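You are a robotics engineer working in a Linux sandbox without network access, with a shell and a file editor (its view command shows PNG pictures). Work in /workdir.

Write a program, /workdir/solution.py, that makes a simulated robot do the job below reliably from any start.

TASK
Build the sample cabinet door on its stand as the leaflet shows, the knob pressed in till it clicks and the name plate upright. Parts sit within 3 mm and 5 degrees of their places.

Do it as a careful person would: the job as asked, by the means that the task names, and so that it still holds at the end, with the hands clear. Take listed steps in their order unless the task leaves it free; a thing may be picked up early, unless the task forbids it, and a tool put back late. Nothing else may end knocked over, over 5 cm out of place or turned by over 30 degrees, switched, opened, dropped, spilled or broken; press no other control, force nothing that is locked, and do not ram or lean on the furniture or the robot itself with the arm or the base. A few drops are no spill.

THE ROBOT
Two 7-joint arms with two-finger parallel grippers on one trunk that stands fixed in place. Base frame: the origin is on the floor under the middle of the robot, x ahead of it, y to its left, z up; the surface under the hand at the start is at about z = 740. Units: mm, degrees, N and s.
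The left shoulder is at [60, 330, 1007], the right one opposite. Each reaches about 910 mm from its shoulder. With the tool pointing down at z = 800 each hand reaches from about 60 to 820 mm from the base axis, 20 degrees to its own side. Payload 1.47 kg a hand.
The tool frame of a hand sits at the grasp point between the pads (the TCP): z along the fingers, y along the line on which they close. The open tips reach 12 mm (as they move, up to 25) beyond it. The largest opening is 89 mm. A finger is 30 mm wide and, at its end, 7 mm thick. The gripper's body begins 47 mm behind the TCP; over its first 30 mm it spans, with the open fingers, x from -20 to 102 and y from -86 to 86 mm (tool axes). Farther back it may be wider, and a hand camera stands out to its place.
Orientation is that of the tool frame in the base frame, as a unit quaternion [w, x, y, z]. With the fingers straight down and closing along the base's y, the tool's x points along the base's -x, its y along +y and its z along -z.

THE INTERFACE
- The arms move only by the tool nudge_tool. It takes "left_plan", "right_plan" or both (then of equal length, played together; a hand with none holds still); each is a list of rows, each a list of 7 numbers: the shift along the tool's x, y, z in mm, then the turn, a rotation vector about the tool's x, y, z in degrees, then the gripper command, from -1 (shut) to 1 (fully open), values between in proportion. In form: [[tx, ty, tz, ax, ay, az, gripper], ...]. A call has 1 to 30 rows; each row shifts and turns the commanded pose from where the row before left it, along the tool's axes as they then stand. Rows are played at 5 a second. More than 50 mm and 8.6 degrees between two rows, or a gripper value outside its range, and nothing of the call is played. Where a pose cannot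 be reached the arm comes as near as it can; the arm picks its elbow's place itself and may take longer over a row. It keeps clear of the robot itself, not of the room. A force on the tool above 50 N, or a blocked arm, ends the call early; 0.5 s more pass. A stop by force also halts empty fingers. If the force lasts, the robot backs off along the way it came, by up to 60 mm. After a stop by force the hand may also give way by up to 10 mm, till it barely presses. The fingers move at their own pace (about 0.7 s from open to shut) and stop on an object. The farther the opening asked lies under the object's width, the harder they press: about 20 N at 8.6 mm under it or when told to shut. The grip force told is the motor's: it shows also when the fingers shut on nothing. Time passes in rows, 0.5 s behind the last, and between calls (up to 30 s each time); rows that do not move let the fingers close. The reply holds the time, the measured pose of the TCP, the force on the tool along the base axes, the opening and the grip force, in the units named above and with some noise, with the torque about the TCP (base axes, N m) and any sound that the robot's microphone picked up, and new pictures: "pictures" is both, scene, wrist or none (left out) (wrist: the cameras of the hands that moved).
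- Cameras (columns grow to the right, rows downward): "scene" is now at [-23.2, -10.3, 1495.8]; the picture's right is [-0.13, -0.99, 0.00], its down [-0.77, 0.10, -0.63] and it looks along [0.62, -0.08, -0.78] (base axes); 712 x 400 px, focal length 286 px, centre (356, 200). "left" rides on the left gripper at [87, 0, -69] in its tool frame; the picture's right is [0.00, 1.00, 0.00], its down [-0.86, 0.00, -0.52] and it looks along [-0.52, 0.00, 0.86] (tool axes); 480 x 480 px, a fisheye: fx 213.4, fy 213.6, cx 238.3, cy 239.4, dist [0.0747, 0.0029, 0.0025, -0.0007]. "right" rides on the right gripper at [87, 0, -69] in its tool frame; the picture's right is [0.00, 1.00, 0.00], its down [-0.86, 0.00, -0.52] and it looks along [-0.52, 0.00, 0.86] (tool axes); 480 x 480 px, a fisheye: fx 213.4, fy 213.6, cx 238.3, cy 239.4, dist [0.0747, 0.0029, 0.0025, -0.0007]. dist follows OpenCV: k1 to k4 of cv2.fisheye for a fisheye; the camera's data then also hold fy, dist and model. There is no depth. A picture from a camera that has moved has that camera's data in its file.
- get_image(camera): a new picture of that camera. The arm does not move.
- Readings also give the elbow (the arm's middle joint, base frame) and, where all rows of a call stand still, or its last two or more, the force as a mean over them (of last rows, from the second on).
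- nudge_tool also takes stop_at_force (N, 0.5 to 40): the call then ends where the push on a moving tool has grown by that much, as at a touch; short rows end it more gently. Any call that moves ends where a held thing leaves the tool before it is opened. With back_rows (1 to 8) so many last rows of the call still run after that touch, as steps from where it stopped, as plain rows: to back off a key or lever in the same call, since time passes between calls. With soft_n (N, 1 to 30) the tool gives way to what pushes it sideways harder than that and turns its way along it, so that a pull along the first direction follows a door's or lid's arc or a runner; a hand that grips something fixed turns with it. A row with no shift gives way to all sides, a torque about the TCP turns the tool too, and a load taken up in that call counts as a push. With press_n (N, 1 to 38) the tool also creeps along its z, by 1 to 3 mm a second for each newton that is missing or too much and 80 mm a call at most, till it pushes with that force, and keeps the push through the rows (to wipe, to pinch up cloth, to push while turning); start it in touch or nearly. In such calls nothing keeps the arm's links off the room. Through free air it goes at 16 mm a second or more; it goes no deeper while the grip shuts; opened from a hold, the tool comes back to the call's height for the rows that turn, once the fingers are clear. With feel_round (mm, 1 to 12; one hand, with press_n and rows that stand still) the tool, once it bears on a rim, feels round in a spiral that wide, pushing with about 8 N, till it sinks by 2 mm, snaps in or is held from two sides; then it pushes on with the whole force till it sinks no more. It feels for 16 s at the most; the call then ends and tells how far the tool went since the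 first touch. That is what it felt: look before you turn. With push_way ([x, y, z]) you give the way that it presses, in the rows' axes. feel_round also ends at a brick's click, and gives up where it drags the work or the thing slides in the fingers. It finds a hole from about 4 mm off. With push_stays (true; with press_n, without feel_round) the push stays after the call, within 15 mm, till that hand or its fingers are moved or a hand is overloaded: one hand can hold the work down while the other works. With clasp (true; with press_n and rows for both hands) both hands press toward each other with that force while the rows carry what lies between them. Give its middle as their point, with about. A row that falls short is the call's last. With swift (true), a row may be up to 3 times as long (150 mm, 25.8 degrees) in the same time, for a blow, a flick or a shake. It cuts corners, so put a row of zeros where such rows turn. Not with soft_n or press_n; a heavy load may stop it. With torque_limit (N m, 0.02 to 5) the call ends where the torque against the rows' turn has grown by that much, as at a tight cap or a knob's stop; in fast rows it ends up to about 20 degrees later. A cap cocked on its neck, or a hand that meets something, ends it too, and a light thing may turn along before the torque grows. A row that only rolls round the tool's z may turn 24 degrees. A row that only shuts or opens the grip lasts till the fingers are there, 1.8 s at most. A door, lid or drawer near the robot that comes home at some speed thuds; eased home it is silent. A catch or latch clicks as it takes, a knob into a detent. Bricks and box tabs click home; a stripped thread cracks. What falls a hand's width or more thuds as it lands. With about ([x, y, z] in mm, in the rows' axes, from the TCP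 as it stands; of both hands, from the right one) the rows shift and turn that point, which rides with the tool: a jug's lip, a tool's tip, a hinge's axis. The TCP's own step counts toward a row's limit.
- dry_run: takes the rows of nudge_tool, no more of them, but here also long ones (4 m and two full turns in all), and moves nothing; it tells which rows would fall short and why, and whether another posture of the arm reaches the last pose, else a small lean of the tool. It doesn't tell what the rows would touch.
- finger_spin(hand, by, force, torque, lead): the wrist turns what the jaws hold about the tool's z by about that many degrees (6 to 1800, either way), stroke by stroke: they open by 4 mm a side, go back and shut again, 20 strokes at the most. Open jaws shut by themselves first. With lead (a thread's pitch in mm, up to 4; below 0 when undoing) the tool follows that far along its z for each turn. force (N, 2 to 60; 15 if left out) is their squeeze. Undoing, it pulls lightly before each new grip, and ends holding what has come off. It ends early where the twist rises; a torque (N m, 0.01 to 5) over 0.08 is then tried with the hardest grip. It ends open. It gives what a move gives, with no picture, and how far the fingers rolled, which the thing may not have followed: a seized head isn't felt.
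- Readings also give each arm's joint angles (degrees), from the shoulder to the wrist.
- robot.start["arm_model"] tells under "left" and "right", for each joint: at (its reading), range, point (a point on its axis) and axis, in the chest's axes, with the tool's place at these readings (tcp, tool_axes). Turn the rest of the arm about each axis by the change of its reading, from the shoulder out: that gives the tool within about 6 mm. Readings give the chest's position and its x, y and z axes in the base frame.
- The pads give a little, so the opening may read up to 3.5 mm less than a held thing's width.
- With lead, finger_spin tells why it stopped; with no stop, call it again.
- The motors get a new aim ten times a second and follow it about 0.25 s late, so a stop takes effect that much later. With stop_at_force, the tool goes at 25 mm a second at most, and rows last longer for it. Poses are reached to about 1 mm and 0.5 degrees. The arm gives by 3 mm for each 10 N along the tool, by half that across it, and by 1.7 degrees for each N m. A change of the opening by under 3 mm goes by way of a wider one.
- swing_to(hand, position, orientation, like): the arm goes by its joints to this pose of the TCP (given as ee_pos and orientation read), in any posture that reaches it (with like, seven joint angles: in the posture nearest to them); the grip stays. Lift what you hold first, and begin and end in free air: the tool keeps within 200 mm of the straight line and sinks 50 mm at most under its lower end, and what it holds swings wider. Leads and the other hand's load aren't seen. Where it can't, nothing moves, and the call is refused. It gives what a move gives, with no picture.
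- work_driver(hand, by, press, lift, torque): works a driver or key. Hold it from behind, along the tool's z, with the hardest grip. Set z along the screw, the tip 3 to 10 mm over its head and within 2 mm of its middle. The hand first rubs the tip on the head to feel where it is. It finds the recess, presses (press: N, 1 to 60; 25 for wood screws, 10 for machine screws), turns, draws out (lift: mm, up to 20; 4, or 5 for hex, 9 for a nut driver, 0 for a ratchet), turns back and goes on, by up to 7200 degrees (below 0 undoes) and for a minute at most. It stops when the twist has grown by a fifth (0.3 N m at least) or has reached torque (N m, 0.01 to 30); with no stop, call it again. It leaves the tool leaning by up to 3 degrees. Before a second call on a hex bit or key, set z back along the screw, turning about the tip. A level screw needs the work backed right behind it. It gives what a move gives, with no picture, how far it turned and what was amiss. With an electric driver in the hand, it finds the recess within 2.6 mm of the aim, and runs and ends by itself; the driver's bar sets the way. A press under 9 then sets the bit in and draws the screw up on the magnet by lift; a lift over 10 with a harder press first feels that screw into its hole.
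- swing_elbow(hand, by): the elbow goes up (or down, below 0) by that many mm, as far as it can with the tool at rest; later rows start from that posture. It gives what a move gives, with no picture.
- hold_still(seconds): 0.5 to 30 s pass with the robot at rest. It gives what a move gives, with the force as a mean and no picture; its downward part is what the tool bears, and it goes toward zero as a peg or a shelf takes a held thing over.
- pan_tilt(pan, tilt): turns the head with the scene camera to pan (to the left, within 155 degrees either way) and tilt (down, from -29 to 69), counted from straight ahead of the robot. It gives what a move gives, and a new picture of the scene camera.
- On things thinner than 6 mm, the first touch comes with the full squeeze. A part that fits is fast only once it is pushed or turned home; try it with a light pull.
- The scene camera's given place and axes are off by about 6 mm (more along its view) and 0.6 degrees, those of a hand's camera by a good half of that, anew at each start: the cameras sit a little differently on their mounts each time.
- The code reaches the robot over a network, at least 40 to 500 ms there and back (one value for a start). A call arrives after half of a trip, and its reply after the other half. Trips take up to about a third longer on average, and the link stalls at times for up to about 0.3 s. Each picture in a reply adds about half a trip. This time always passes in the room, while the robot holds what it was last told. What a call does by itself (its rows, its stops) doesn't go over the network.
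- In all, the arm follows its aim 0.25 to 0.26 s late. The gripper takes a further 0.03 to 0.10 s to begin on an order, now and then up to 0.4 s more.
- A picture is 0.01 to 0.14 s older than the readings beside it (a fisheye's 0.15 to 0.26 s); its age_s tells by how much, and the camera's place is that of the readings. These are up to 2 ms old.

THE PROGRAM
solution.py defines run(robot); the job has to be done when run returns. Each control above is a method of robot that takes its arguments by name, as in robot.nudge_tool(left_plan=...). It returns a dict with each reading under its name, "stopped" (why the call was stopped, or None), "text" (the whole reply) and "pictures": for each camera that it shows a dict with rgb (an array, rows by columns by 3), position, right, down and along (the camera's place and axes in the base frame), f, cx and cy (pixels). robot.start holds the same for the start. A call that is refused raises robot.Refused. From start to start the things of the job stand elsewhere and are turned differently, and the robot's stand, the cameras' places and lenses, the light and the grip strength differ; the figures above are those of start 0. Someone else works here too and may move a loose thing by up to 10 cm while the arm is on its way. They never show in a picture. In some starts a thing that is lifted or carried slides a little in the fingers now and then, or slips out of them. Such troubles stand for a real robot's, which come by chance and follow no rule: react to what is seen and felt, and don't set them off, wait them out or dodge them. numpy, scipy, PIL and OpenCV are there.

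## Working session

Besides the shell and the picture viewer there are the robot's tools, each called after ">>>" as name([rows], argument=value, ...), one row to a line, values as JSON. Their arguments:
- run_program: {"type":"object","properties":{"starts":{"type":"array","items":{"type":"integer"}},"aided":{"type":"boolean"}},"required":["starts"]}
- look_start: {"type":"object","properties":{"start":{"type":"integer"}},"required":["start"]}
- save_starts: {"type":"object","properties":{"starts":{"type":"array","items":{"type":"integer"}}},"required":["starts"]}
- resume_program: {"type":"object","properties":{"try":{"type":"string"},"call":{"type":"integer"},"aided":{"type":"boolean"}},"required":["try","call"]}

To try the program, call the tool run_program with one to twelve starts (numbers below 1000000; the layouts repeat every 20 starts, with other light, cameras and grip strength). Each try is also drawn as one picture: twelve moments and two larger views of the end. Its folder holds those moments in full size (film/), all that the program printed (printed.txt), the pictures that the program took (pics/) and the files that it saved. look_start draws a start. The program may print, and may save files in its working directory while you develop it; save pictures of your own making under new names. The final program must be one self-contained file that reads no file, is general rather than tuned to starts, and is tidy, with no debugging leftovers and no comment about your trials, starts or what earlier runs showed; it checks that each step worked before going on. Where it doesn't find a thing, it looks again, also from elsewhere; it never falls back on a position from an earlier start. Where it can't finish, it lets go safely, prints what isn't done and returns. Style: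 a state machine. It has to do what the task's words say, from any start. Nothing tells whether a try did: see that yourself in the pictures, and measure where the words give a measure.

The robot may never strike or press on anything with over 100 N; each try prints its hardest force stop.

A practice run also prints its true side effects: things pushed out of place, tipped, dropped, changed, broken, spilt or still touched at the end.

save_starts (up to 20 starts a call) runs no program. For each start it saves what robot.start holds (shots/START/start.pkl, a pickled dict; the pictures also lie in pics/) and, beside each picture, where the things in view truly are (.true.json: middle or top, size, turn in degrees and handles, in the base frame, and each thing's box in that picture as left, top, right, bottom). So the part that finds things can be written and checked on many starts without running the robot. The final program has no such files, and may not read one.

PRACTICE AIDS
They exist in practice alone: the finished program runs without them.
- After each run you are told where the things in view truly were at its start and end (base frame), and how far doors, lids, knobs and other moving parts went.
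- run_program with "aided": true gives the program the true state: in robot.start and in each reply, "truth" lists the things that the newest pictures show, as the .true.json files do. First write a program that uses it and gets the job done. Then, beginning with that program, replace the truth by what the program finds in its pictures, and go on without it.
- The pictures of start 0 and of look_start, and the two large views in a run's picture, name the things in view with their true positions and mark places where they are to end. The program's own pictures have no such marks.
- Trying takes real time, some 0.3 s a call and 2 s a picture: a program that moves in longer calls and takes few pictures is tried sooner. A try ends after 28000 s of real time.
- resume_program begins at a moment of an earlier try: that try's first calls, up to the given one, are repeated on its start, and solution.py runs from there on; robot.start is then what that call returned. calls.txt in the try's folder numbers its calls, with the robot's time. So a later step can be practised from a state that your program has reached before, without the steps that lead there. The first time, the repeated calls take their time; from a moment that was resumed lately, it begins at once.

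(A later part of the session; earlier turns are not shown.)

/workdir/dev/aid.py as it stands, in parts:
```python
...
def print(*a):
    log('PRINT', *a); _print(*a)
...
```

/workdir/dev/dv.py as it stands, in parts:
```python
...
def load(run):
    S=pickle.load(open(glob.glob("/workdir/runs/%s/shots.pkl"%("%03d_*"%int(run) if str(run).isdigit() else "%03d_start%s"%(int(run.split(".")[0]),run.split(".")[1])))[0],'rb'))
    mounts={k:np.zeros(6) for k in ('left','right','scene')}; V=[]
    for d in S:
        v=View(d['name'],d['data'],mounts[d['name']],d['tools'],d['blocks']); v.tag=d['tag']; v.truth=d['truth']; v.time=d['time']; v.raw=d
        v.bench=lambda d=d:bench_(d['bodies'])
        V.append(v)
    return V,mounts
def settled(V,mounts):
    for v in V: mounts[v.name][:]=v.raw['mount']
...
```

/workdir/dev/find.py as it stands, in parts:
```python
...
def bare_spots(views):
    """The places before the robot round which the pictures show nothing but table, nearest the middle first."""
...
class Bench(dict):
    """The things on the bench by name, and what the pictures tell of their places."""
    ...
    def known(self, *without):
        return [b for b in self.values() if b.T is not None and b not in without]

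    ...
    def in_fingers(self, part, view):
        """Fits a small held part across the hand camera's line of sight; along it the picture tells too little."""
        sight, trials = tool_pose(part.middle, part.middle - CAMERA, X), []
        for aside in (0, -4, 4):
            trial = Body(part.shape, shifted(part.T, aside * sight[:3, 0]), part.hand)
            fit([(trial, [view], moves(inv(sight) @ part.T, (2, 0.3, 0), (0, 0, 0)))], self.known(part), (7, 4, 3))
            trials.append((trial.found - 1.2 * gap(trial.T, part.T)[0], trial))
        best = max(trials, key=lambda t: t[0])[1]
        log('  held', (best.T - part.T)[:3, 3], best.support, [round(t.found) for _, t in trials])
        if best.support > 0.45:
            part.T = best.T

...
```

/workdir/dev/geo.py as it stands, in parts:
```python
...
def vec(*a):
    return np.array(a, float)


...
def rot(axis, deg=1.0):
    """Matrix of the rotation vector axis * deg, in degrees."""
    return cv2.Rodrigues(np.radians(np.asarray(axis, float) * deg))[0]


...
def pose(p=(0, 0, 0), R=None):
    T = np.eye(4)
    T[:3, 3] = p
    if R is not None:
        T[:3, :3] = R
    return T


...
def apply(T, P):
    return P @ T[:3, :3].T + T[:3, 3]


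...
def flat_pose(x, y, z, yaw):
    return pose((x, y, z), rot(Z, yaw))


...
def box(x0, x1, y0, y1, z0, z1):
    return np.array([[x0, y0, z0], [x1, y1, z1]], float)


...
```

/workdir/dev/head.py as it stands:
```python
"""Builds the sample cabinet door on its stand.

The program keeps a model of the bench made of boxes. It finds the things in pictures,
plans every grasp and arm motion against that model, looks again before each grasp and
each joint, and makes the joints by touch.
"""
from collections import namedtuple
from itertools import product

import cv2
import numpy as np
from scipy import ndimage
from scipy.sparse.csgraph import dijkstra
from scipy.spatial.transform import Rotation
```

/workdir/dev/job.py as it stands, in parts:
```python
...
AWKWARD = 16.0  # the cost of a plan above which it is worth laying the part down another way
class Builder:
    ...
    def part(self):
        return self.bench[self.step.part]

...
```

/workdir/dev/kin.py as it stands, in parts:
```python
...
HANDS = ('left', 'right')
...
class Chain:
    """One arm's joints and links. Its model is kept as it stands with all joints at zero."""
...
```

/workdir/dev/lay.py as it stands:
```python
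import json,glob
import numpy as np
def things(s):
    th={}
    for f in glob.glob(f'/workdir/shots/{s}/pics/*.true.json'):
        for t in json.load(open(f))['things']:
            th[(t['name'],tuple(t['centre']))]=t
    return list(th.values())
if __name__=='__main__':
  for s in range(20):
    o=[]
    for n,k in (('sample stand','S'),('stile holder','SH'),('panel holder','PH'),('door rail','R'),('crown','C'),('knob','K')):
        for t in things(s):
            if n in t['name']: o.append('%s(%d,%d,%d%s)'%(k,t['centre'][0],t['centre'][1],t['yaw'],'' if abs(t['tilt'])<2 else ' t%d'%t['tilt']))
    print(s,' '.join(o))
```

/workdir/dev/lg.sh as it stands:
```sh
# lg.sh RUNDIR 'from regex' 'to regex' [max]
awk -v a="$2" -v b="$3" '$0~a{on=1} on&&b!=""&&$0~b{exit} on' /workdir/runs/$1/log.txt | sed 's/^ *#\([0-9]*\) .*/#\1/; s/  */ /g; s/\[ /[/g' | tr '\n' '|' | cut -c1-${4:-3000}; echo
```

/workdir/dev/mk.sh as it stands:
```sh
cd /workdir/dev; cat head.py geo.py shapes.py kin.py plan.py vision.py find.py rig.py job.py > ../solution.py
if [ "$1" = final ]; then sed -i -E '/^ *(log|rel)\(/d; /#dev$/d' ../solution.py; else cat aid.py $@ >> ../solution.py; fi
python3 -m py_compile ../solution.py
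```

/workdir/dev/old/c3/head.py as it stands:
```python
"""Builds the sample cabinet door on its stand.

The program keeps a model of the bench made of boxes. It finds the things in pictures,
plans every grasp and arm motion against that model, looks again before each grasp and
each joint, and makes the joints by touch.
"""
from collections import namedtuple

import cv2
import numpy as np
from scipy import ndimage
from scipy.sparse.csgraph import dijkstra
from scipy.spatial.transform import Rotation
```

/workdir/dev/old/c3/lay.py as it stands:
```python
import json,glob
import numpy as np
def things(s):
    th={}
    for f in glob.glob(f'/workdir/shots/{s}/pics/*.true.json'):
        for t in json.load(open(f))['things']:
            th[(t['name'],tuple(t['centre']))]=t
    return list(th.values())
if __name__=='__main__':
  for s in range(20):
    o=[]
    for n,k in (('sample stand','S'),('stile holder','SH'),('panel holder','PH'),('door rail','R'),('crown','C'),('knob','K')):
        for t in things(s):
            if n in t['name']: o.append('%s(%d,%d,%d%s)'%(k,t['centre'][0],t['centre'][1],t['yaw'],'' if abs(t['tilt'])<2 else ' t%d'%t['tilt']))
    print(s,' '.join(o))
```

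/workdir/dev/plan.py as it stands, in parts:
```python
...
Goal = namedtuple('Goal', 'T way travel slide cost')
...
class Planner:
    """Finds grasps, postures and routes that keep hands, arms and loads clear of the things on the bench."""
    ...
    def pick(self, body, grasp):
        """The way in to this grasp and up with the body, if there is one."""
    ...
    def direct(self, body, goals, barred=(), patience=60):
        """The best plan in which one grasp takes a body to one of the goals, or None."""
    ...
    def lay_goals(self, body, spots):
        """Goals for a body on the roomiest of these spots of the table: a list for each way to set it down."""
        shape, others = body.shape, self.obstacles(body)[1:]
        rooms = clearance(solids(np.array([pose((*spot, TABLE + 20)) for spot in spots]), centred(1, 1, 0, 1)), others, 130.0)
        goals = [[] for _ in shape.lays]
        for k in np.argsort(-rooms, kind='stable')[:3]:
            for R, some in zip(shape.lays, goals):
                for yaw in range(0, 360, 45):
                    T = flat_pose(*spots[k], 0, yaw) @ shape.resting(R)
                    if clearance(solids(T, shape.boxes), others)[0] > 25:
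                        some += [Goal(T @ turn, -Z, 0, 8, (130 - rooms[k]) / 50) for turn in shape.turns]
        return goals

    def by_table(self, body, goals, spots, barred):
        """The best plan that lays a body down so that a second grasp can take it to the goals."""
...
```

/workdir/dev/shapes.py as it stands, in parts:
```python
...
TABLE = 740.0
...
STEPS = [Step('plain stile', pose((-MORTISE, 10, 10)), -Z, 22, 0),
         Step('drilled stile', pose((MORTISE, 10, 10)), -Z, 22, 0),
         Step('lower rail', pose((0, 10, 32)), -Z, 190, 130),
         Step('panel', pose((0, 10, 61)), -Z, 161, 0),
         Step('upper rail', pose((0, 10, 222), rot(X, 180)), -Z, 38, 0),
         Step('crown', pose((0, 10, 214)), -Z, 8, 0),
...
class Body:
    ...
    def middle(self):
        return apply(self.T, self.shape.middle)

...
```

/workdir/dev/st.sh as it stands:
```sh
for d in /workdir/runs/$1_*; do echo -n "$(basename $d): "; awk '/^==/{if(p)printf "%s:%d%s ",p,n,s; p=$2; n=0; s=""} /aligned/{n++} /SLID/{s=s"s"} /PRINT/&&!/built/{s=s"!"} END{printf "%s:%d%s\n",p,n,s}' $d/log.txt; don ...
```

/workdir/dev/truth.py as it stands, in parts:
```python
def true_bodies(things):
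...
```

```bash
cd /workdir/dev; sed -i 's/        if best.support > 0.45:$/        if best.support > 0.45 and best.found > 15:/' find.py; grep -n "best.found > 15" find.py
cat > t2.py <<'E'
from dv import *
from lay import things
def world(s):
    d=pickle.load(open(f'/workdir/shots/{s}/start.pkl','rb'))
    chest=pose(d['chest position'],np.array(d['chest axes']).T); chains={h:Chain(d['arm_model'][h],chest) for h in HANDS}
    tb=true_bodies(things(s)); B=Bench()
    if 'stand' not in tb: return None
    for k,b in tb.items(): B[k].T=b.T
    S=B['stand'].T
    if B['leaflet'].T is None: B['leaflet'].T=flat_pose(max(760,S[0,3]+200),S[1,3]-50,740,-90)@pose((0,-80,0),rot(X,-27))
    P=Planner(chains,B); P.unknown=[]
    return B,P
def lean(T): return round(np.degrees(np.arccos(-T[2,2]*.99999)))
def desc(b,p):
    g=p.grasp; return '%s%d/%d %.1f l%d/%d%s'%(g.hand[0],g.width,p.pick.opening,p.cost,lean(b.T@g.G),lean(p.delivery.goal.T@g.G),' s%d'%p.delivery.short if p.delivery.short else '')
if __name__=='__main__':
  only=os.environ.get('ONLY','knob,name').split(',')
  for s in map(int,sys.argv[1:]):
    w=world(s)
    if not w: print(s,'no stand'); continue
    B,P=w; S=B['stand'].T; out=[]; spots=[vec(330,150),vec(300,-250)]
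    G=lambda st:[Goal(S@st.seat@u,S[:3,:3]@st.way,st.travel,st.slide,0) for u in B[st.part].shape.turns]
    b=B['knob']
    if b.T is not None and 'knob' in only:
        keep={st.part:B[st.part].T for st in STEPS[:6]}
        for st in STEPS[:6]: B[st.part].T=S@st.seat
        p=P.direct(b,G(STEPS[6]),patience=20)
        for k,T in keep.items(): B[k].T=T
        if not p or p.cost>=AWKWARD:
            q=P.by_table(b,G(STEPS[6]),spots,[])
            out.append('EARLY(%s) %s'%(p and round(p.cost,1),desc(b,q) if q else 'NONE'))
            if q: b.T=q.delivery.goal.T
    spots+=[B[k].middle[:2] for k in ('crown','lower rail','upper rail') if B[k].T is not None]
    for st in STEPS:
        b=B[st.part]; t=time.time()
        if b.T is None or not any(o in st.part for o in only): b.T=S@st.seat; continue
        goals=G(st); o=st.part[:5]
        for n in range(3):
            p=P.direct(b,goals)
            if p and p.cost<=AWKWARD: break
            q=P.by_table(b,goals,spots,[])
            if not q or (p and p.cost<q.cost): break
            o+=' via[%s up%.1f]'%(desc(b,q),q.delivery.goal.T[2,2]); b.T=q.delivery.goal.T
        out.append(o+' '+(desc(b,p) if p else 'NONE')+('(%.0fs)'%(time.time()-t) if time.time()-t>8 else ''))
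        b.T=S@st.seat
    print(s,' | '.join(out),flush=True)
E
export OMP_NUM_THREADS=1; (timeout 570 python3 t2.py 0 1 2 3 4 5 7 8 9 > a.txt 2>&1 &) ; timeout 570 python3 t2.py 10 11 12 13 14 15 16 17 18 19 > b.txt 2>&1; cat a.txt b.txt
```

```text
247:        if best.support > 0.45 and best.found > 15:
0 EARLY(19.0) NONE | knob l26/42 19.0 l45/45(34s) | name  r70/89 5.8 l20/20
1 knob r26/52 11.8 l60/30(41s) | name  r70/89 9.2 l20/20
2 knob l26/42 12.1 l30/60 | name  r70/89 6.3 l20/20
3 knob r26/52 11.9 l30/60 | name  r70/89 6.6 l20/20
4 knob r26/42 10.4 l30/60(15s) | name  r70/89 6.1 l20/20
5 knob l26/52 14.8 l45/90(28s) | name  r70/89 9.8 l20/20
10 knob r26/52 11.6 l30/60(9s) | name  r70/89 5.6 l20/20
11 knob r26/42 10.8 l2/15(13s) | name  r70/89 5.5 l20/20
12 EARLY(None) NONE | knob NONE(49s) | name  r70/89 8.8 l20/20
13 knob r26/52 13.7 l30/60(17s) | name  r70/89 8.5 l20/20
14 EARLY(None) NONE | knob NONE(23s) | name  r70/89 6.1 l20/20
15 knob l26/52 6.6 l30/60(8s) | name  r70/89 12.3 l20/20
16 EARLY(None) r26/52 15.8 l45/28 s3 | knob r26/42 5.4 l13/30 | name  r70/89 5.1 l20/20
17 knob r26/52 10.9 l30/60 | name  r70/89 5.5 l20/20
18 knob r26/34 13.9 l60/30(16s) | name  r70/89 7.3 l20/20
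19 knob l26/42 11.1 l2/15(14s) | name  r70/89 9.4 l20/20
```

```bash
cd /workdir/dev; pgrep -fa t2.py; cat a.txt | tail -3; for r in 023_start20 024_start32 024_start34; do grep -E "^==.*knob|foresee" ../runs/$r/log.txt; done; cat truth.py lay.py
```

```text
7 EARLY(16.4) NONE | knob l26/52 16.4 l60/90(89s) | name  r70/89 12.5 l20/20
8 EARLY(18.1) r26/52 20.5 l0/0 | knob l26/52 10.3 l45/45 | name  r70/89 6.5 l20/20
9 EARLY(None) r26/52 22.2 l45/28 | knob r26/42 12.7 l2/15(13s) | name  r70/89 11.2 l20/20
foresee lower rail 7.35
foresee upper rail 2.24
foresee crown 2.84
foresee knob 15.3
== knob left 26 15.35 lean [45. 45.] 0.0 10 fence 2 t 681.9
foresee lower rail 7.43
foresee upper rail 1.25
foresee crown 2.27
foresee knob None
== knob left 26 52.8 lean [ 0.3 68. ] 7.14 0 fence 2 t 854.3
== knob right 26 13.89 lean [ 2. 15.] 0.0 10 fence 2 t 962.2
foresee lower rail 9.59
foresee upper rail 4.3
foresee crown 5.98
foresee knob 10.23
== knob left 26 10.22 lean [ 2. 15.] 0.0 10 fence 2 t 983.6
def true_bodies(things):
    B={}; th={}
    for t in things:
        n=t['name']
        if n=='door rail': n='upper rail' if t['tilt']>90 else 'lower rail'
        th[n]=t
    def at(t,shape,tilt=0):
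        R=rot(Z,t['yaw'])@rot(X,tilt); return Body(shape,pose(vec(*t['centre'])-R@shape.middle,R))
    for n,k,sh in (('sample stand','stand',STAND),('stile holder','stile holder',STILE_HOLDER),('panel holder','panel holder',PANEL_HOLDER),('plain stile','plain stile',PLAIN),('drilled stile','drilled stile',DRILLED),
                   ('lower rail','lower rail',RAIL),('door panel','panel',PANEL),('crown moulding','crown',CROWN),('name plate','name plate',PLATE)):
        if n in th: B[k]=at(th[n],sh)
    if 'upper rail' in th: B['upper rail']=at(th['upper rail'],RAIL,180)
    if 'square knob' in th: B['knob']=at(th['square knob'],KNOB,th['square knob']['tilt'])
    if 'panel holder' not in B and 'panel' in B: B['panel holder']=Body(PANEL_HOLDER,B['panel'].T@pose((0,-35,-8)))
    if 'panel' not in B and 'panel holder' in B: B['panel']=Body(PANEL,B['panel holder'].T@pose((0,35,8)))
    if 'name plate' not in B and 'panel holder' in B: B['name plate']=Body(PLATE,B['panel holder'].T@pose((0,-40,8)))
    if 'stile holder' in B:
        B.setdefault('plain stile',Body(PLAIN,B['stile holder'].T@pose((33,58.4,8)))); B.setdefault('drilled stile',Body(DRILLED,B['stile holder'].T@pose((-33,5,8))))
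    if 'leaflet' in th:
        t=th['leaflet']; B['leaflet']=Body(LEAFLET,flat_pose(*t['centre'][:2],740,t['yaw'])@pose((0,-80,0),rot(X,-27)))
    return B
import json,glob
import numpy as np
def things(s):
    th={}
    for f in glob.glob(f'/workdir/shots/{s}/pics/*.true.json'):
        for t in json.load(open(f))['things']:
            th[(t['name'],tuple(t['centre']))]=t
    return list(th.values())
if __name__=='__main__':
  for s in range(20):
    o=[]
    for n,k in (('sample stand','S'),('stile holder','SH'),('panel holder','PH'),('door rail','R'),('crown','C'),('knob','K')):
        for t in things(s):
            if n in t['name']: o.append('%s(%d,%d,%d%s)'%(k,t['centre'][0],t['centre'][1],t['yaw'],'' if abs(t['tilt'])<2 else ' t%d'%t['tilt']))
    print(s,' '.join(o))
```

```bash
cd /workdir/dev; cat > t21.py <<'E'
# the knob's plans on the bench as a recorded run surveyed it
from t2 import *
def real(run):
    V,m=load(run); settled(V,m)
    n=next(k for k,v in enumerate(V) if 'reach' in v.tag); B=V[n].bench()
    first=[v for v in V[:n] if 'survey' in v.tag]
    d=pickle.load(open('/workdir/shots/0/start.pkl','rb'))
    chest=pose(d['chest position'],np.array(d['chest axes']).T); chains={h:Chain(V[0].raw['model'][h],chest) for h in HANDS}
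    P=Planner(chains,B); ys=np.concatenate([apply(b.T,b.shape.corners)[:,1] for b in B.known(B['leaflet'])])
    P.unknown=[box(200,1100,*span,TABLE,TABLE+105) for span in ((ys.max()+60,1200),(-1200,ys.min()-60))]
    return B,P,bare_spots(first)+[B[k].middle[:2] for k in ('crown','lower rail','upper rail','knob')]
if __name__=='__main__':
  for run in sys.argv[1:]:
    B,P,spots=real(run); S=B['stand'].T; b=B['knob']; out=['knob %s up %.1f'%(b.middle.round(),b.T[2,2]),'%d spots'%len(spots)]; t=time.time()
    G=lambda st:[Goal(S@st.seat@u,S[:3,:3]@st.way,st.travel,st.slide,0) for u in B[st.part].shape.turns]
    keep={st.part:B[st.part].T for st in STEPS[:6]}
    for st in STEPS[:6]: B[st.part].T=S@st.seat
    p=P.direct(b,G(STEPS[6]),patience=20)
    for k,T in keep.items(): B[k].T=T
    if not p or p.cost>=AWKWARD:
        q=P.by_table(b,G(STEPS[6]),spots,[])
        out.append('EARLY(%s) %s'%(p and round(p.cost,1),desc(b,q) if q else 'NONE'))
        if q: b.T=q.delivery.goal.T
    for st in STEPS[:6]: B[st.part].T=S@st.seat
    o=''
    for n in range(3):
        p=P.direct(b,G(STEPS[6]))
        if p and p.cost<=AWKWARD: break
        q=P.by_table(b,G(STEPS[6]),spots,[])
        if not q or (p and p.cost<q.cost): break
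        o+=' via[%s up%.1f]'%(desc(b,q),q.delivery.goal.T[2,2]); b.T=q.delivery.goal.T
    print(run,' | '.join(out),'|',o,desc(b,p) if p else 'NONE','%.0fs'%(time.time()-t),flush=True)
E
export OMP_NUM_THREADS=1; (timeout 560 python3 t21.py 23.20 26.27 > a.txt 2>&1 &) ; timeout 560 python3 t21.py 24.32 24.34 > b.txt 2>&1; sleep 20; cat a.txt b.txt
```

```text
23.20 knob [698.   1. 759.] up 1.0 | 22 spots |  l26/52 15.3 l45/45 20s
26.27 knob [333.  88. 758.] up 1.0 | 10 spots | EARLY(20.9) l26/42 20.8 l45/28 s3 |  l26/42 14.2 l2/90 101s
24.32 knob [687. 132. 758.] up -1.0 | 32 spots | EARLY(None) NONE |  NONE 95s
24.34 knob [485. 180. 749.] up 0.3 | 47 spots |  l26/42 10.3 l2/15 16s
```

```bash
cd /workdir/dev; sed -i 's/Goal(T @ turn, -Z, 0, 8, /Goal(T @ turn, -Z, 0, 15, /' plan.py; export OMP_NUM_THREADS=1; (timeout 560 python3 t21.py 26.28 26.29 28.39 > a.txt 2>&1 &) ; timeout 560 python3 t21.py 24.32 28.25 26.36 > b.txt 2>&1; sleep 5; cat a.txt b.txt
```

```text
26.28 knob [664. -46. 758.] up 1.0 | 16 spots |  r26/52 10.7 l45/45 15s
26.29 knob [ 655. -182.  758.] up 1.0 | 37 spots | EARLY(21.9) r26/52 20.8 l30/43 s7 |  r26/42 10.5 l2/15 71s
28.39 knob [460. 239. 749.] up 0.3 | 5 spots |  l26/42 13.1 l2/90 20s
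24.32 knob [687. 132. 758.] up -1.0 | 32 spots | EARLY(None) l26/42 35.7 l0/68 s14 |  via[r26/42 20.8 l22/17 up0.3] r26/42 13.8 l2/15 119s
28.25 knob [362.  -2. 758.] up 1.0 | 24 spots | EARLY(19.2) r26/52 19.3 l15/58 s7 |  l26/42 10.6 l2/15 71s
26.36 knob [ 664. -155.  758.] up 1.0 | 31 spots | EARLY(19.7) r26/42 15.8 l0/0 |  r26/52 7.2 l30/60 30s
```

```bash
cd /workdir/dev; sh mk.sh
```

```text
(no output)
```

>>> run_program(starts=[58,59,51,55,52,45,40,54], aided=true)

```text
start 58: the program ran to its end; ended at 1071 s after 575 calls; force stops 0; side effects: none; picture: runs/030_start58/film.png
truly, at the start (base frame, mm): sample stand middle [471.0, -213.0, 756.0], turned -95.0 degrees; plain stile middle [552.0, -38.0, 854.0], turned -96.0 degrees; drilled stile middle [507.0, 33.0, 854.0], turned -96.0 degrees; door rail middle [331.0, -249.0, 759.0], turned -90.0 degrees; door rail middle [369.0, -208.0, 759.0], turned -90.0 degrees; door panel middle [546.0, -436.0, 814.0], turned -73.0 degrees; crown moulding middle [232.0, -140.0, 751.0], turned 92.0 degrees; name plate middle [475.0, -458.0, 773.0], turned -73.0 degrees; square knob middle [575.0, -189.0, 758.0], turned -174.0 degrees; stile holder middle [498.0, 1.0, 755.0], turned -96.0 degrees; slate strip middle [476.0, 137.0, 746.0], turned -87.0 degrees; amber strip middle [526.0, 137.0, 746.0], turned -94.0 degrees; pearl strip middle [576.0, 137.0, 746.0], turned -88.0 degrees; panel holder middle [513.0, -446.0, 754.0], turned -73.0 degrees; square stone tile middle [641.0, 137.0, 746.0], turned -96.0 degrees; black strip middle [491.0, 277.0, 746.0], turned -88.0 degrees
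truly, at the end (base frame, mm): sample stand middle [471.0, -213.0, 756.0], turned -95.0 degrees; plain stile middle [487.0, -138.0, 856.0], turned -94.0 degrees; drilled stile middle [475.0, -290.0, 856.0], turned -96.0 degrees; door rail middle [482.0, -214.0, 791.0], turned 85.0 degrees; door rail middle [481.0, -214.0, 943.0], turned -95.0 degrees; door panel middle [481.0, -215.0, 867.0], turned -95.0 degrees; crown moulding middle [481.0, -214.0, 964.0], turned 85.0 degrees; name plate middle [429.0, -210.0, 775.0], turned -95.0 degrees; square knob middle [457.0, -294.0, 917.0], turned -96.0 degrees; panel holder middle [513.0, -446.0, 754.0], turned -73.0 degrees
crown: the part does not go in
The door is built.

start 59: the program ran to its end; ended at 1114 s after 469 calls; force stops 0; side effects: none; picture: runs/030_start59/film.png
truly, at the start (base frame, mm): sample stand middle [515.0, -90.0, 756.0], turned 95.0 degrees; plain stile middle [459.0, 104.0, 854.0], turned -82.0 degrees; drilled stile middle [398.0, 163.0, 854.0], turned -82.0 degrees; door rail middle [399.0, -330.0, 759.0], turned 122.0 degrees; door rail middle [371.0, -43.0, 759.0], turned -85.0 degrees; door panel middle [593.0, -316.0, 814.0], turned -96.0 degrees; crown moulding middle [268.0, -150.0, 751.0], turned -97.0 degrees; name plate middle [518.0, -308.0, 773.0], turned -96.0 degrees; square knob middle [460.0, 238.0, 750.0], turned 147.0 degrees; stile holder middle [397.0, 129.0, 755.0], turned -82.0 degrees; slate strip middle [477.0, 288.0, 746.0], turned -86.0 degrees; amber strip middle [526.0, 287.0, 746.0], turned -94.0 degrees; panel holder middle [558.0, -312.0, 754.0], turned -96.0 degrees; pearl strip middle [576.0, 287.0, 746.0], turned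 -88.0 degrees; square stone tile middle [641.0, 287.0, 746.0], turned -96.0 degrees; wick cup middle [516.0, -436.0, 769.0], turned -90.0 degrees
truly, at the end (base frame, mm): sample stand middle [515.0, -90.0, 756.0], turned 95.0 degrees; plain stile middle [512.0, -166.0, 856.0], turned 96.0 degrees; drilled stile middle [498.0, -15.0, 856.0], turned 95.0 degrees; door rail middle [505.0, -90.0, 791.0], turned 95.0 degrees; door rail middle [505.0, -91.0, 943.0], turned -85.0 degrees; door panel middle [505.0, -91.0, 867.0], turned -85.0 degrees; crown moulding middle [505.0, -90.0, 964.0], turned -85.0 degrees; name plate middle [556.0, -85.0, 775.0], turned 95.0 degrees; square knob middle [515.0, -8.0, 917.0], turned -85.0 degrees; wick cup middle [516.0, -436.0, 769.0], turned -90.0 degrees; black strip middle [491.0, 427.0, 746.0], turned -88.0 degrees; wick cup middle [516.0, -518.0, 769.0], turned -90.0 degrees
knob: the fingers met something
The door is built.

start 51: the program ran to its end; ended at 900 s after 458 calls; force stops 0; side effects: none; picture: runs/030_start51/film.png
truly, at the start (base frame, mm): sample stand middle [538.0, -181.0, 756.0], turned -91.0 degrees; plain stile middle [653.0, -2.0, 854.0], turned -89.0 degrees; drilled stile middle [599.0, 63.0, 854.0], turned -89.0 degrees; door rail middle [419.0, -10.0, 759.0], turned 3.0 degrees; door rail middle [418.0, -116.0, 759.0], turned -89.0 degrees; door panel middle [566.0, -411.0, 814.0], turned -90.0 degrees; crown moulding middle [328.0, -193.0, 751.0], turned -87.0 degrees; name plate middle [491.0, -410.0, 773.0], turned -90.0 degrees; square knob middle [467.0, 134.0, 750.0], turned 37.0 degrees; amber strip middle [471.0, 202.0, 746.0], turned -83.0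 degrees; slate strip middle [526.0, 187.0, 746.0], turned -87.0 degrees; panel holder middle [531.0, -410.0, 754.0], turned -90.0 degrees; stile holder middle [595.0, 30.0, 755.0], turned -89.0 degrees; pearl strip middle [626.0, 187.0, 746.0], turned -88.0 degrees; black strip middle [541.0, 327.0, 746.0], turned -88.0 degrees
truly, at the end (base frame, mm): sample stand middle [538.0, -181.0, 756.0], turned -91.0 degrees; plain stile middle [548.0, -105.0, 856.0], turned -90.0 degrees; drilled stile middle [546.0, -257.0, 856.0], turned -91.0 degrees; door rail middle [548.0, -181.0, 791.0], turned -91.0 degrees; door rail middle [548.0, -180.0, 943.0], turned -91.0 degrees; door panel middle [548.0, -180.0, 867.0], turned -91.0 degrees; crown moulding middle [548.0, -181.0, 964.0], turned -91.0 degrees; name plate middle [496.0, -180.0, 775.0], turned -91.0 degrees; square knob middle [529.0, -262.0, 917.0], turned 89.0 degrees
The door is built.

start 55: the program ran to its end; ended at 2149 s after 1361 calls; force stops 0; side effects: none; picture: runs/030_start55/film.png
truly, at the start (base frame, mm): sample stand middle [616.0, -82.0, 756.0], turned 175.0 degrees; plain stile middle [698.0, 70.0, 854.0], turned -95.0 degrees; drilled stile middle [651.0, 140.0, 854.0], turned -95.0 degrees; door rail middle [416.0, -127.0, 759.0], turned -92.0 degrees; door rail middle [459.0, -61.0, 759.0], turned -86.0 degrees; door panel middle [593.0, -340.0, 814.0], turned -116.0 degrees; crown moulding middle [347.0, -184.0, 751.0], turned -82.0 degrees; name plate middle [526.0, -307.0, 773.0], turned -116.0 degrees; square knob middle [395.0, 55.0, 758.0], turned 125.0 degrees; panel holder middle [562.0, -325.0, 754.0], turned -116.0 degrees; slate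 strip middle [576.0, 237.0, 746.0], turned -87.0 degrees; stile holder middle [643.0, 108.0, 755.0], turned -95.0 degrees; amber strip middle [626.0, 237.0, 746.0], turned -94.0 degrees
truly, at the end (base frame, mm): sample stand middle [616.0, -82.0, 756.0], turned 175.0 degrees; plain stile middle [691.0, -99.0, 856.0], turned 176.0 degrees; drilled stile middle [539.0, -86.0, 856.0], turned 175.0 degrees; door rail middle [615.0, -93.0, 791.0], turned 175.0 degrees; door rail middle [615.0, -92.0, 943.0], turned -5.0 degrees; door panel middle [616.0, -92.0, 867.0], turned 175.0 degrees; crown moulding middle [615.0, -92.0, 964.0], turned -5.0 degrees; name plate middle [620.0, -40.0, 775.0], turned 174.0 degrees; square knob middle [536.0, -68.0, 917.0], turned -5.0 degrees
plain stile: the part does not go in
plain stile: the part does not go in
plain stile: the part does not go in
plain stile: the part does not go in
plain stile: the part does not go in
plain stile: the part does not go in
The door is built.

start 52: the program ran to its end; ended at 1089 s after 490 calls; force stops 0; side effects: none; picture: runs/030_start52/film.png
truly, at the start (base frame, mm): sample stand middle [517.0, -122.0, 756.0], turned 97.0 degrees; plain stile middle [586.0, 60.0, 854.0], turned -89.0 degrees; drilled stile middle [532.0, 125.0, 854.0], turned -89.0 degrees; door rail middle [349.0, -259.0, 759.0], turned -55.0 degrees; door rail middle [368.0, -73.0, 759.0], turned -83.0 degrees; door panel middle [579.0, -359.0, 814.0], turned -98.0 degrees; crown moulding middle [251.0, -55.0, 751.0], turned 93.0 degrees; name plate middle [505.0, -349.0, 773.0], turned -98.0 degrees; square knob middle [687.0, 132.0, 758.0], turned -77.0 degrees; panel holder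 middle [544.0, -354.0, 754.0], turned -98.0 degrees; slate strip middle [476.0, 237.0, 746.0], turned -87.0 degrees; stile holder middle [528.0, 92.0, 755.0], turned -89.0 degrees; wick cup middle [516.0, -486.0, 769.0], turned -90.0 degrees; amber strip middle [526.0, 237.0, 746.0], turned -94.0 degrees; leaflet middle [764.0, -209.0, 873.0], turned -89.0 degrees; basil pot middle [621.0, -486.0, 791.0], turned -90.0 degrees
truly, at the end (base frame, mm): sample stand middle [517.0, -122.0, 756.0], turned 97.0 degrees; plain stile middle [517.0, -199.0, 856.0], turned 97.0 degrees; drilled stile middle [497.0, -48.0, 856.0], turned 97.0 degrees; door rail middle [507.0, -123.0, 791.0], turned -82.0 degrees; door rail middle [507.0, -124.0, 943.0], turned -82.0 degrees; door panel middle [507.0, -124.0, 867.0], turned -83.0 degrees; crown moulding middle [507.0, -123.0, 964.0], turned 97.0 degrees; name plate middle [558.0, -116.0, 775.0], turned 98.0 degrees; square knob middle [513.0, -40.0, 917.0], turned 94.0 degrees; wick cup middle [516.0, -486.0, 769.0], turned -90.0 degrees; black strip middle [491.0, 377.0, 746.0], turned -88.0 degrees
The door is built.

start 45: the program ran to its end; ended at 935 s after 465 calls; force stops 0; side effects: none; picture: runs/030_start45/film.png
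truly, at the start (base frame, mm): sample stand middle [525.0, -122.0, 756.0], turned 100.0 degrees; plain stile middle [558.0, 87.0, 854.0], turned -90.0 degrees; drilled stile middle [505.0, 153.0, 854.0], turned -90.0 degrees; door rail middle [333.0, -301.0, 759.0], turned 77.0 degrees; door rail middle [367.0, -105.0, 759.0], turned -93.0 degrees; door panel middle [594.0, -350.0, 814.0], turned -78.0 degrees; crown moulding middle [261.0, -116.0, 751.0], turned -92.0 degrees; name plate middle [520.0, -366.0, 773.0], turned -78.0 degrees; square knob middle [361.0, -2.0, 758.0], turned -137.0 degrees; stile holder middle [500.0, 120.0, 755.0], turned -90.0 degrees; panel holder middle [559.0, -357.0, 754.0], turned -78.0 degrees; slate strip middle [476.0, 237.0, 746.0], turned -87.0 degrees; wick cup middle [516.0, -486.0, 769.0], turned -90.0 degrees; amber strip middle [526.0, 237.0, 746.0], turned -94.0 degrees; pearl strip middle [576.0, 237.0, 746.0], turned -88.0 degrees; basil pot middle [621.0, -486.0, 791.0], turned -90.0 degrees
truly, at the end (base frame, mm): sample stand middle [525.0, -122.0, 756.0], turned 100.0 degrees; plain stile middle [528.0, -199.0, 856.0], turned 100.0 degrees; drilled stile middle [502.0, -48.0, 856.0], turned 100.0 degrees; door rail middle [515.0, -124.0, 791.0], turned 100.0 degrees; door rail middle [515.0, -124.0, 943.0], turned -80.0 degrees; door panel middle [515.0, -125.0, 867.0], turned -80.0 degrees; crown moulding middle [515.0, -123.0, 964.0], turned -80.0 degrees; name plate middle [567.0, -115.0, 775.0], turned 100.0 degrees; square knob middle [518.0, -41.0, 917.0], turned 100.0 degrees; wick cup middle [516.0, -486.0, 769.0], turned -90.0 degrees; black strip middle [491.0, 377.0, 746.0], turned -88.0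 degrees
The door is built.

start 40: the program ran to its end; ended at 942 s after 519 calls; force stops 0; side effects: none; picture: runs/030_start40/film.png
truly, at the start (base frame, mm): sample stand middle [575.0, -127.0, 756.0], turned -87.0 degrees; plain stile middle [635.0, 47.0, 854.0], turned -94.0 degrees; drilled stile middle [587.0, 117.0, 854.0], turned -94.0 degrees; door rail middle [469.0, -364.0, 759.0], turned 89.0 degrees; door rail middle [444.0, -54.0, 759.0], turned -96.0 degrees; door panel middle [651.0, -362.0, 814.0], turned -88.0 degrees; crown moulding middle [371.0, -55.0, 751.0], turned 96.0 degrees; name plate middle [576.0, -365.0, 773.0], turned -88.0 degrees; square knob middle [698.0, 2.0, 758.0], turned 64.0 degrees; panel holder middle [616.0, -363.0, 754.0], turned -88.0 degrees; stile holder middle [579.0, 84.0, 755.0], turned -94.0 degrees; slate strip middle [576.0, 237.0, 746.0], turned -87.0 degrees; wick cup middle [616.0, -486.0, 769.0], turned -90.0 degrees; amber strip middle [626.0, 237.0, 746.0], turned -94.0 degrees
truly, at the end (base frame, mm): sample stand middle [575.0, -127.0, 756.0], turned -87.0 degrees; plain stile middle [581.0, -50.0, 856.0], turned -87.0 degrees; drilled stile middle [588.0, -202.0, 856.0], turned -88.0 degrees; door rail middle [585.0, -126.0, 791.0], turned 93.0 degrees; door rail middle [585.0, -126.0, 943.0], turned -87.0 degrees; door panel middle [585.0, -127.0, 867.0], turned -87.0 degrees; crown moulding middle [585.0, -126.0, 964.0], turned 93.0 degrees; name plate middle [533.0, -129.0, 775.0], turned -87.0 degrees; square knob middle [571.0, -208.0, 917.0], turned -88.0 degrees
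The door is built.

start 54: the program ran to its end; ended at 1122 s after 516 calls; force stops 0; side effects: none; picture: runs/030_start54/film.png
truly, at the start (base frame, mm): sample stand middle [566.0, -27.0, 756.0], turned -82.0 degrees; plain stile middle [659.0, 175.0, 854.0], turned -81.0 degrees; drilled stile middle [596.0, 232.0, 854.0], turned -81.0 degrees; door rail middle [361.0, -59.0, 759.0], turned -100.0 degrees; door rail middle [417.0, 16.0, 759.0], turned -89.0 degrees; door panel middle [629.0, -263.0, 814.0], turned -94.0 degrees; crown moulding middle [283.0, -109.0, 751.0], turned -89.0 degrees; name plate middle [554.0, -258.0, 773.0], turned -94.0 degrees; square knob middle [485.0, 180.0, 750.0], turned -169.0 degrees; slate strip middle [526.0, 337.0, 746.0], turned -87.0 degrees; stile holder middle [597.0, 199.0, 755.0], turned -81.0 degrees; amber strip middle [576.0, 337.0, 746.0], turned -94.0 degrees; pearl strip middle [626.0, 337.0, 746.0], turned -88.0 degrees; black strip middle [541.0, 477.0, 746.0], turned -88.0 degrees; panel holder middle [594.0, -261.0, 754.0], turned -94.0 degrees
truly, at the end (base frame, mm): sample stand middle [566.0, -27.0, 756.0], turned -82.0 degrees; plain stile middle [565.0, 50.0, 856.0], turned -82.0 degrees; drilled stile middle [586.0, -101.0, 856.0], turned -82.0 degrees; door rail middle [576.0, -26.0, 791.0], turned -82.0 degrees; door rail middle [576.0, -26.0, 943.0], turned -82.0 degrees; door panel middle [576.0, -26.0, 867.0], turned -82.0 degrees; crown moulding middle [576.0, -25.0, 964.0], turned 98.0 degrees; name plate middle [524.0, -33.0, 775.0], turned -83.0 degrees; square knob middle [570.0, -108.0, 917.0], turned -101.0 degrees
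knob: the left hand lost its load
The door is built.
```

```bash
cd /workdir/dev; sh st.sh 030; sh lg.sh 030_start55 '== plain' '== drilled' 3000; echo; sh lg.sh 030_start58 '== crown' '== knob' 2600; echo;  sh lg.sh 030_start54 '== knob' '== name' 2000; grep -h -E "free|touch" ../runs/030_*/log.txt | tr -d '\n' | sed 's/  */ /g' | cut -c1-1800
```

```text
030_start40: plain:13 drilled:3 lower:1 panel:1 upper:1 crown:2 knob:1 name:1
030_start45: knob:0 plain:1s drilled:1 lower:1 panel:1 upper:1 crown:1s knob:1 name:1
030_start51: knob:0 plain:1 drilled:1 lower:1 panel:1 upper:1 crown:1 knob:1 name:1
030_start52: knob:0 plain:1s drilled:2 lower:1 panel:1 upper:1 crown:1 knob:1 name:1
030_start54: plain:3 drilled:2s lower:1 panel:1 upper:1 crown:1s knob:0! knob:1 name:1
030_start55: plain:129ss!!!!!! drilled:2 lower:1s panel:1 upper:1 crown:1s knob:3 name:1
030_start58: plain:1 drilled:1 lower:1 panel:1 upper:1 crown:21! knob:1 name:1
030_start59: plain:1s drilled:2 lower:1 panel:1 upper:1 crown:1s knob:0! knob:1 name:1
== plain stile right 19 11.46 lean [45. 45.] 0.0 22 fence 2 t 173.6|#15| seen 1.19 0.35 0.8 273.67|#16| seen 0.35 0.35 0.72 256.72| free [-0.23, -0.09, 0.07]| grip 18.9 26.2|#17|#18| held [-2.6 -0.1 13.7] [-0.2 -0. -0.2] 0.78 75.01 94.65 SLID|#19|#20| held [-1. -0. 5.] [-0. -1. 0.1] 0.83 72.73 79.93 SLID| door [0.6 -1.2] 0.16 0.53 13.48|#21|#22| held [-0.2 0.1 0.1] [-0. -0.1 0.2] 0.8 74.99 74.99 | door [-0. -0.1] 0.02 0.52 5.34| aligned [-0.4 0. 25.5] [-0.9, -0.1, 0.2]| entered [-0.5 0.3 20.4] [-0.4, -0.6, 1.8]| aligned [-0.5 -0.8 24.4] [0.6, -0.5, -2.0]| entered [-1.1 -0.5 21.4] [-0.2, 0.2, -0.3]|#23|#24| held [-0.4 0.1 0.2] [-0.1 -0.1 0.1] 0.81 73.23 73.23 | aligned [-0. 0.7 24.7] [0.7, -0.6, -2.1]| entered [0.5 1.1 20.3] [-0.9, -0.6, 0.3]| aligned [1.3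 -0.3 25.7] [0.3, 0.2, -0.4]| entered [1.2 0.7 20.3] [-0.4, 0.0, 1.2]| aligned [-0.1 1.2 24.5] [0.9, -0.4, -0.6]| entered [-1.2 1.4 20.5] [0.6, 0.7, -0.2]| aligned [1. -0. 25.4] [0.6, -0.7, -1.4]| entered [0.4 1. 20.1] [0.1, 0.0, 0.6]| aligned [-1.1 -0.3 25. ] [0.1, 0.2, -1.1]| entered [-1.3 1. 20.3] [-0.9, -0.6, 0.2]| aligned [-0.7 1.4 25.4] [-0.7, -0.6, -1.8]| entered [-0.2 0.6 20.3] [-0.5, -1.0, -0.1]|#25|#26| held [-0.2 -0. 0.4] [0. -0.1 0.2] 0.8 75.39 75.39 | aligned [0.9 0.1 25.2] [0.8, 0.2, -0.8]| entered [1.7 0.7 20.3] [0.8, 0.0, 0.6]| aligned [-2.5 -1.4 25.1] [0.1, 1.0, -1.4]| entered [-2.4 -1.6 21.1] [0.6, -0.8, 0.9]| aligned [0.9 1.5 24.4] [0.1, 0.1, -1.4]| entered [0.4 1.1 20.3] [0.1, 0.4, 1.0]| aligned [0.9 -1.2 24.4] [0.0, 0.2, -0.9]| entered [-0.4 -2. 21.1] [0.2, 0.4, -0.1]| aligned [0. 0.1 24.5] [-0.5, -0.4, -0.9]| entered [-1. 0.9 20.2] [-0.6, 0.0, 1.0]| aligned [1.9 0.2 25. ] [0.2, -0.4, -0.9]| entered [1.2 1.4 19.9] [0.0, -0.5, 0.9]|#27|#28| held [-0.5 -0. 0.3] [0.1 0.1 0.2] 0.82 74.13 74.13 | aligned [-0.4 -1.9 24.1] [0.0, 0.5, -1.5]| entered [-0.5 -2.7 21.1] [-0.2, -0.4, 1.1]| aligned [-0. 1.4 25. ] [0.1, -0.1, -0.4]| entered [-0.7 1. 20.3] [-0.4, 0.4, -0.7]| aligned [1.5 -1. 25.3] [-0.2, 0.0, -0.3]| entered [2. -2.4 21.1] [1.0, 0.1, -0.2]| aligned [-3. -1. 25.3] [-0.9, -0.2, -0.9]| entered [-3.3 -1.4 21.1] [0.1, -0.2, -0.2]| aligned [2. 1.3 25.2] [-0.1, 0.0, -0.8]| entered [1.2 1.1 20.2] [0.4, 0.1, 0.2]| aligned [0.4 -2.6 25.2] [0.4, -0.5, 0.3]| entered [0.4 -2.6 21.4] [0.4, -0.2, 0.7]|PRINT plain stile: the part does not go in|#29|#30| held [-0.4 0.1 0.2] [-0.2 0.1 0.2] 0.78 74.32 74.32 | door [0.3 0.1] 0.04 0.35 4.48|#31|#32| held [-0.4 -0. 0.3] [0. -0. 0.2] 0.82 77.48 77.48 | door [-0.3 0.1] -0.19 0.54 6.11| aligned [-1.4 -0.6 25.6] [-0.1, 1.5, -1.2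]| entered [-1.1 -2. 21.1] [-0.6, 0.3, 0.7]| aligned [-0.8 -0. 24.4] [-0.5, -1.0, -2.2]| entered [-1.4 0.4 20. ] [-0.1, 0.4, 0.2]|#33|#34| held [-0.2 0. 0.3] [-0.1 -0.1 0.2] 0.81 73.56 73.56 | aligned [0.1 0.7 24.9] [0.3, 0.2, -0.4]| entered [1.2 -1.2 21.3] [-0.6, -0.5, 0.8]| aligned [-0.6 -1. 24.6] [0.7, 0.5, -1.0]| entered [-0.7 -0.8 21.4] [0.4, 1.0, 0.3]| aligned [-0.9 -0.2 25.2] [0.1, -0.2, -0.7]| entered [-1. 0.4 20.4] [-0


== crown right 45 4.61 lean [0.3 0.3] 0.0 8 fence 2 t 623.5|#60| seen 0.36 0.22 0.91 121.6|#61| seen 0.3 0.02 0.83 88.0| free [0.18, -0.27, -0.16]| grip 44.8 27.6|#62|#63| held [0.4 0.5 0.6] [-0.2 -0.5 0.2] 0.9 76.82 76.82 |#64|#65| held [0.2 0.5 0.3] [0.2 -0.4 0.1] 0.85 99.87 99.87 |#66| door [-0.7 0.6] -0.61 0.59 377.06|#67|#68| held [0.3 0.6 0.1] [0.2 -0.6 0.1] 0.83 96.62 96.62 | door [-0. 0.] 0.0 0.59 376.85| aligned [0.1 0.9 11. ] [0.1, -0.3, -0.6]| entered [-0. 1.1 8.1] [0.5, -0.1, -0.4]| aligned [-0. 0.2 11. ] [0.2, 0.1, 0.3]| entered [0. 0.8 8.2] [-1.1, -0.1, 0.3]|#69|#70| held [0.4 0.5 0.1] [0.2 -0.5 0.1] 0.84 97.77 97.77 | aligned [0.3 -0.2 10.4] [-0.8, 0.0, -1.3]| entered [-0.5 0.2 7.2] [-0.3, 0.9, -0.3]| aligned [1.3 -0.8 11.3] [-0.4, 0.8, -0.4]| entered [1. -0.4 8.1] [0.1, 0.3, -0.1]| aligned [-0.8 -0.4 11.6] [-0.2, 0.1, -0.5]| entered [-1. 0.2 8.2] [-0.1, 0.3, 0.3]| aligned [1.1 -0.1 11.3] [0.1, -0.8, 0.8]| entered [0.8 0.8 8. ] [-0.8, 0.3, 0.8]| aligned [-0.2 -0.9 11.1] [-0.2, 0.3, -0.2]| entered [-0.9 -1. 8.5] [0.3, 0.0, 1.0]| aligned [-1. 1.5 10.7] [0.6, 0.0, -0.6]| entered [-0.5 1.8 8. ] [0.0, -0.3, 0.0]|#71|#72| held [0.3 0.7 0.4] [0.2 -0.6 0.1] 0.82 95.13 95.13 | aligned [1.6 -0.3 10.9] [-0.2, 0.2, -0.4]| entered [1.2 -1. 7.2] [-0.2, 0.0, 0.0]| aligned [-1.5 -0.9 10.6] [0.6, -0.1, -0.9]| entered [-1.6 -0.7 8.5] [0.5, 0.0, 0.4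]| aligned [1.5 1.4 10.9] [1.4, 0.5, -0.5]| entered [1.1 1.9 7.8] [0.5, 0.3, 0.6]| aligned [0.2 -1.6 11.1] [-0.1, -0.3, -0.7]| entered [0.1 -1.6 7.8] [-0.1, 0.5, 0.5]| aligned [-1.8 1. 11.5] [0.6, 0.8, -0.5]| entered [-0.9 1.5 7.8] [-1.3, -0.1, 0.2]| aligned [1.8 0.3 10.8] [0.0, -0.8, -1.6]| entered [1.5 0.3 7.3] [0.2, 0.0, 0.5]|#73|#74| held [0.5 0.7 0.2] [0.1 -0.5 0.1] 0.81 94.6 94.6 | aligned [-1.4 -2.1 11.4] [0.2, 0.6, -1.1]| entered [-1. -1.4 8.1] [1.1, 0.9, -0.4]| aligned [-0.1 1.8 10.9] [0.3, -0.7, -1.0]| entered [-0.3 2.3 7.8] [-0.4, -0.3, 1.0]| aligned [1. -1.9 10.9] [-0.2, -0.4, -0.4]| entered [1. -1.9 7.8] [-0.1, 0.1, -0.5]| aligned [-1.8 -0.2 11.1] [-0.1, -0.6, -0.2]| entered [-1.9 0.9 7.9] [-0.3, -0.1, 0.5]| aligned [1.6 1.9 10.8] [-0.2, 0.5, -1.7]| entered [1.2 2.2 7.7] [0.1, 0.2, -0.2]| aligned [0.7 -2.5 11.2] [-0.8, -0.1, -0.4]| entered [0.8 -2. 7.7] [0.5, -0.7, 0.3]|PRINT crown: the part does not go in|#75|#76| held [0.1 0.7 0.4] [0.3 -0.5 -0. ] 0.82 96.73 96.73 |#77| door [0.4 -0.2] 0.67 0.66 376.83|#78|#79| held [0.4 0.8 0. ] [0.1 -0.6 0.1] 0.8 93.42 93.42 | door [0. -0.] 0.01 0.67 374.0| aligned [0.4 0.4 11.4] [0.4, 0.3, -1.2]| entered [0.4 -0.6 -0.6] [-0.3, 0.3, 0.4]| pressed [-0.1 2. -0.7] [-


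== knob left 26 10.7 lean [2. 15.] 0.0 10 fence 2 t 760.5|#72| seen 0.83 0.41 0.81 48.89|#73| seen 1.04 0.29 0.71 65.81| free [0.0, 0.05, 0.23]| grip 25.9 28.2|#74| held [-0.3 -0. -0.4] 0.67 [25, 25, 17]| ! swing_to 818.0 {'stopped': 'stopped (left hand): the held thing left the tool; the commanded pose is now the measured one', 'heard': 'thud', 'stopped (left hand)': 'the held thing left the tool; the commanded pose is now the measured one'}|PRINT knob: the left hand lost its load|#75|#76|#77|#78|#79|#80|survey [-0.1 -2.3 5. -0.3 0.1 -0.1] [-2. 1.6 -2.1 -0.2 0.4 -0.1] [-1. -4.6 -13.1 0.5 0.1 -0.2]|#81|#82|== knob right 26 6.47 lean [2. 15.] 0.0 10 fence 2 t 909.1|#83| seen 0.85 0.28 0.75 49.11|#84| seen 0.36 0.4 0.68 64.28| free [0.1, -0.15, -0.09]| grip 25.8 27.6|#85| held [-0.2 -0. -0.2] 0.7 [26, 26, 14]|#86| held [-0.9 -0.1 -1. ] 0.78 [29, 29, 7]| door [0.1 -0.7] -0.06 0.72 418.09|#87| held [0.2 -0. 0.3] 0.78 [29, 9, 15]| door [0.2 -0.2] -0.0 0.76 432.27| aligned [0.4 -12.8 -0.4] [0.0, 0.4, 0.0]| pushed [-0.3 -3.5 0.3] [0.0, -0.4, -0.8]| ! nudge_tool 992.5 {'heard': 'snap'}| pushed [-0.3 6.1 0.5] [-4.0, -0.4, 2.8]|#88| sits 2.04 0.15 0.87 41.73|

 free [0.22, -0.24, -0.09] free [-0.11, -0.1, -0.05] free [-0.17, -0.19, 0.09] free [-0.11, -0.16, -0.05] free [0.12, 0.05, -0.05] free [0.09, -0.05, 0.15] free [0.02, -0.05, 0.02] free [-0.03, 0.15, 0.15] ! nudge_tool 928.8 {'stopped': '5 (right hand): it sank and bears again, or is held from two sides; the commanded pose is now the measured one', 'ool went since the first touch': [0.9, -0.2, -0.2]} free [0.06, -0.24, 0.05] free [0.17, 0.14, -0.17] free [0.18, -0.41, 0.03] free [0.08, 0.37, 0.1] free [0.16, -0.22, -0.28] free [-0.01, 0.06, -0.03] free [0.25, 0.03, 0.03] free [0.06, -0.24, 0.25] free [0.18, 0.12, 0.09] ! nudge_tool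 914.9 {'stopped': '5 (right hand): it sank and bears again, or is held from two sides; the commanded pose is now the measured one', 'ool went since the first touch': [-2.7, 0.1, -22.0]} free [-0.13, 0.14, 0.09] free [-0.21, 0.08, 0.16] free [0.0, -0.03, 0.28] free [0.15, -0.09, 0.23] free [-0.04, 0.14, -0.33] free [-0.22, 0.02, -0.01] free [0.0, 0.04, 0.22] free [0.3, -0.11, -0.14] free [-0.04, 0.15, 0.18] free [0.03, 0.0, 0.22] free [-0.04, -0.18, 0.11] free [0.01, 0.32, -0.14] free [-0.14, 0.02, 0.02] free [0.12, 0.08, 0.04] free [0.04, 0.0, 0.11] free [-0.04, -0.14, 0.16] free [-0.08, 0.0, 0.04] free [-0.04, -0.1, -0.02] ! nudge_tool 1069.1 {'stopped': '5 (right hand): it sank and bears again, or is held from two sides; the commanded pose is now the measured one', 'ool went since the first touch': [-0.5, -0.4, -20.6]} free [-0.21, -0.1, 0.23] free [0.21, -0.07, 0.15] free [0.19, 0.04, 0.11] free [-0.03, -0.14, 0.03] free [-0.2, 0.17, -0.05] free [0.05, 0.01, 0.12] free [0.0, 0.05, 0.23] free [0.1, -0.15, -0.09] free [-0.08, 0.06, 0.01] ! nudge_tool 1106.2 {'ool went since the first touch': [0.4, -0.9, -0.1]} free [-0.23, -0.09, 0.07] free 
```

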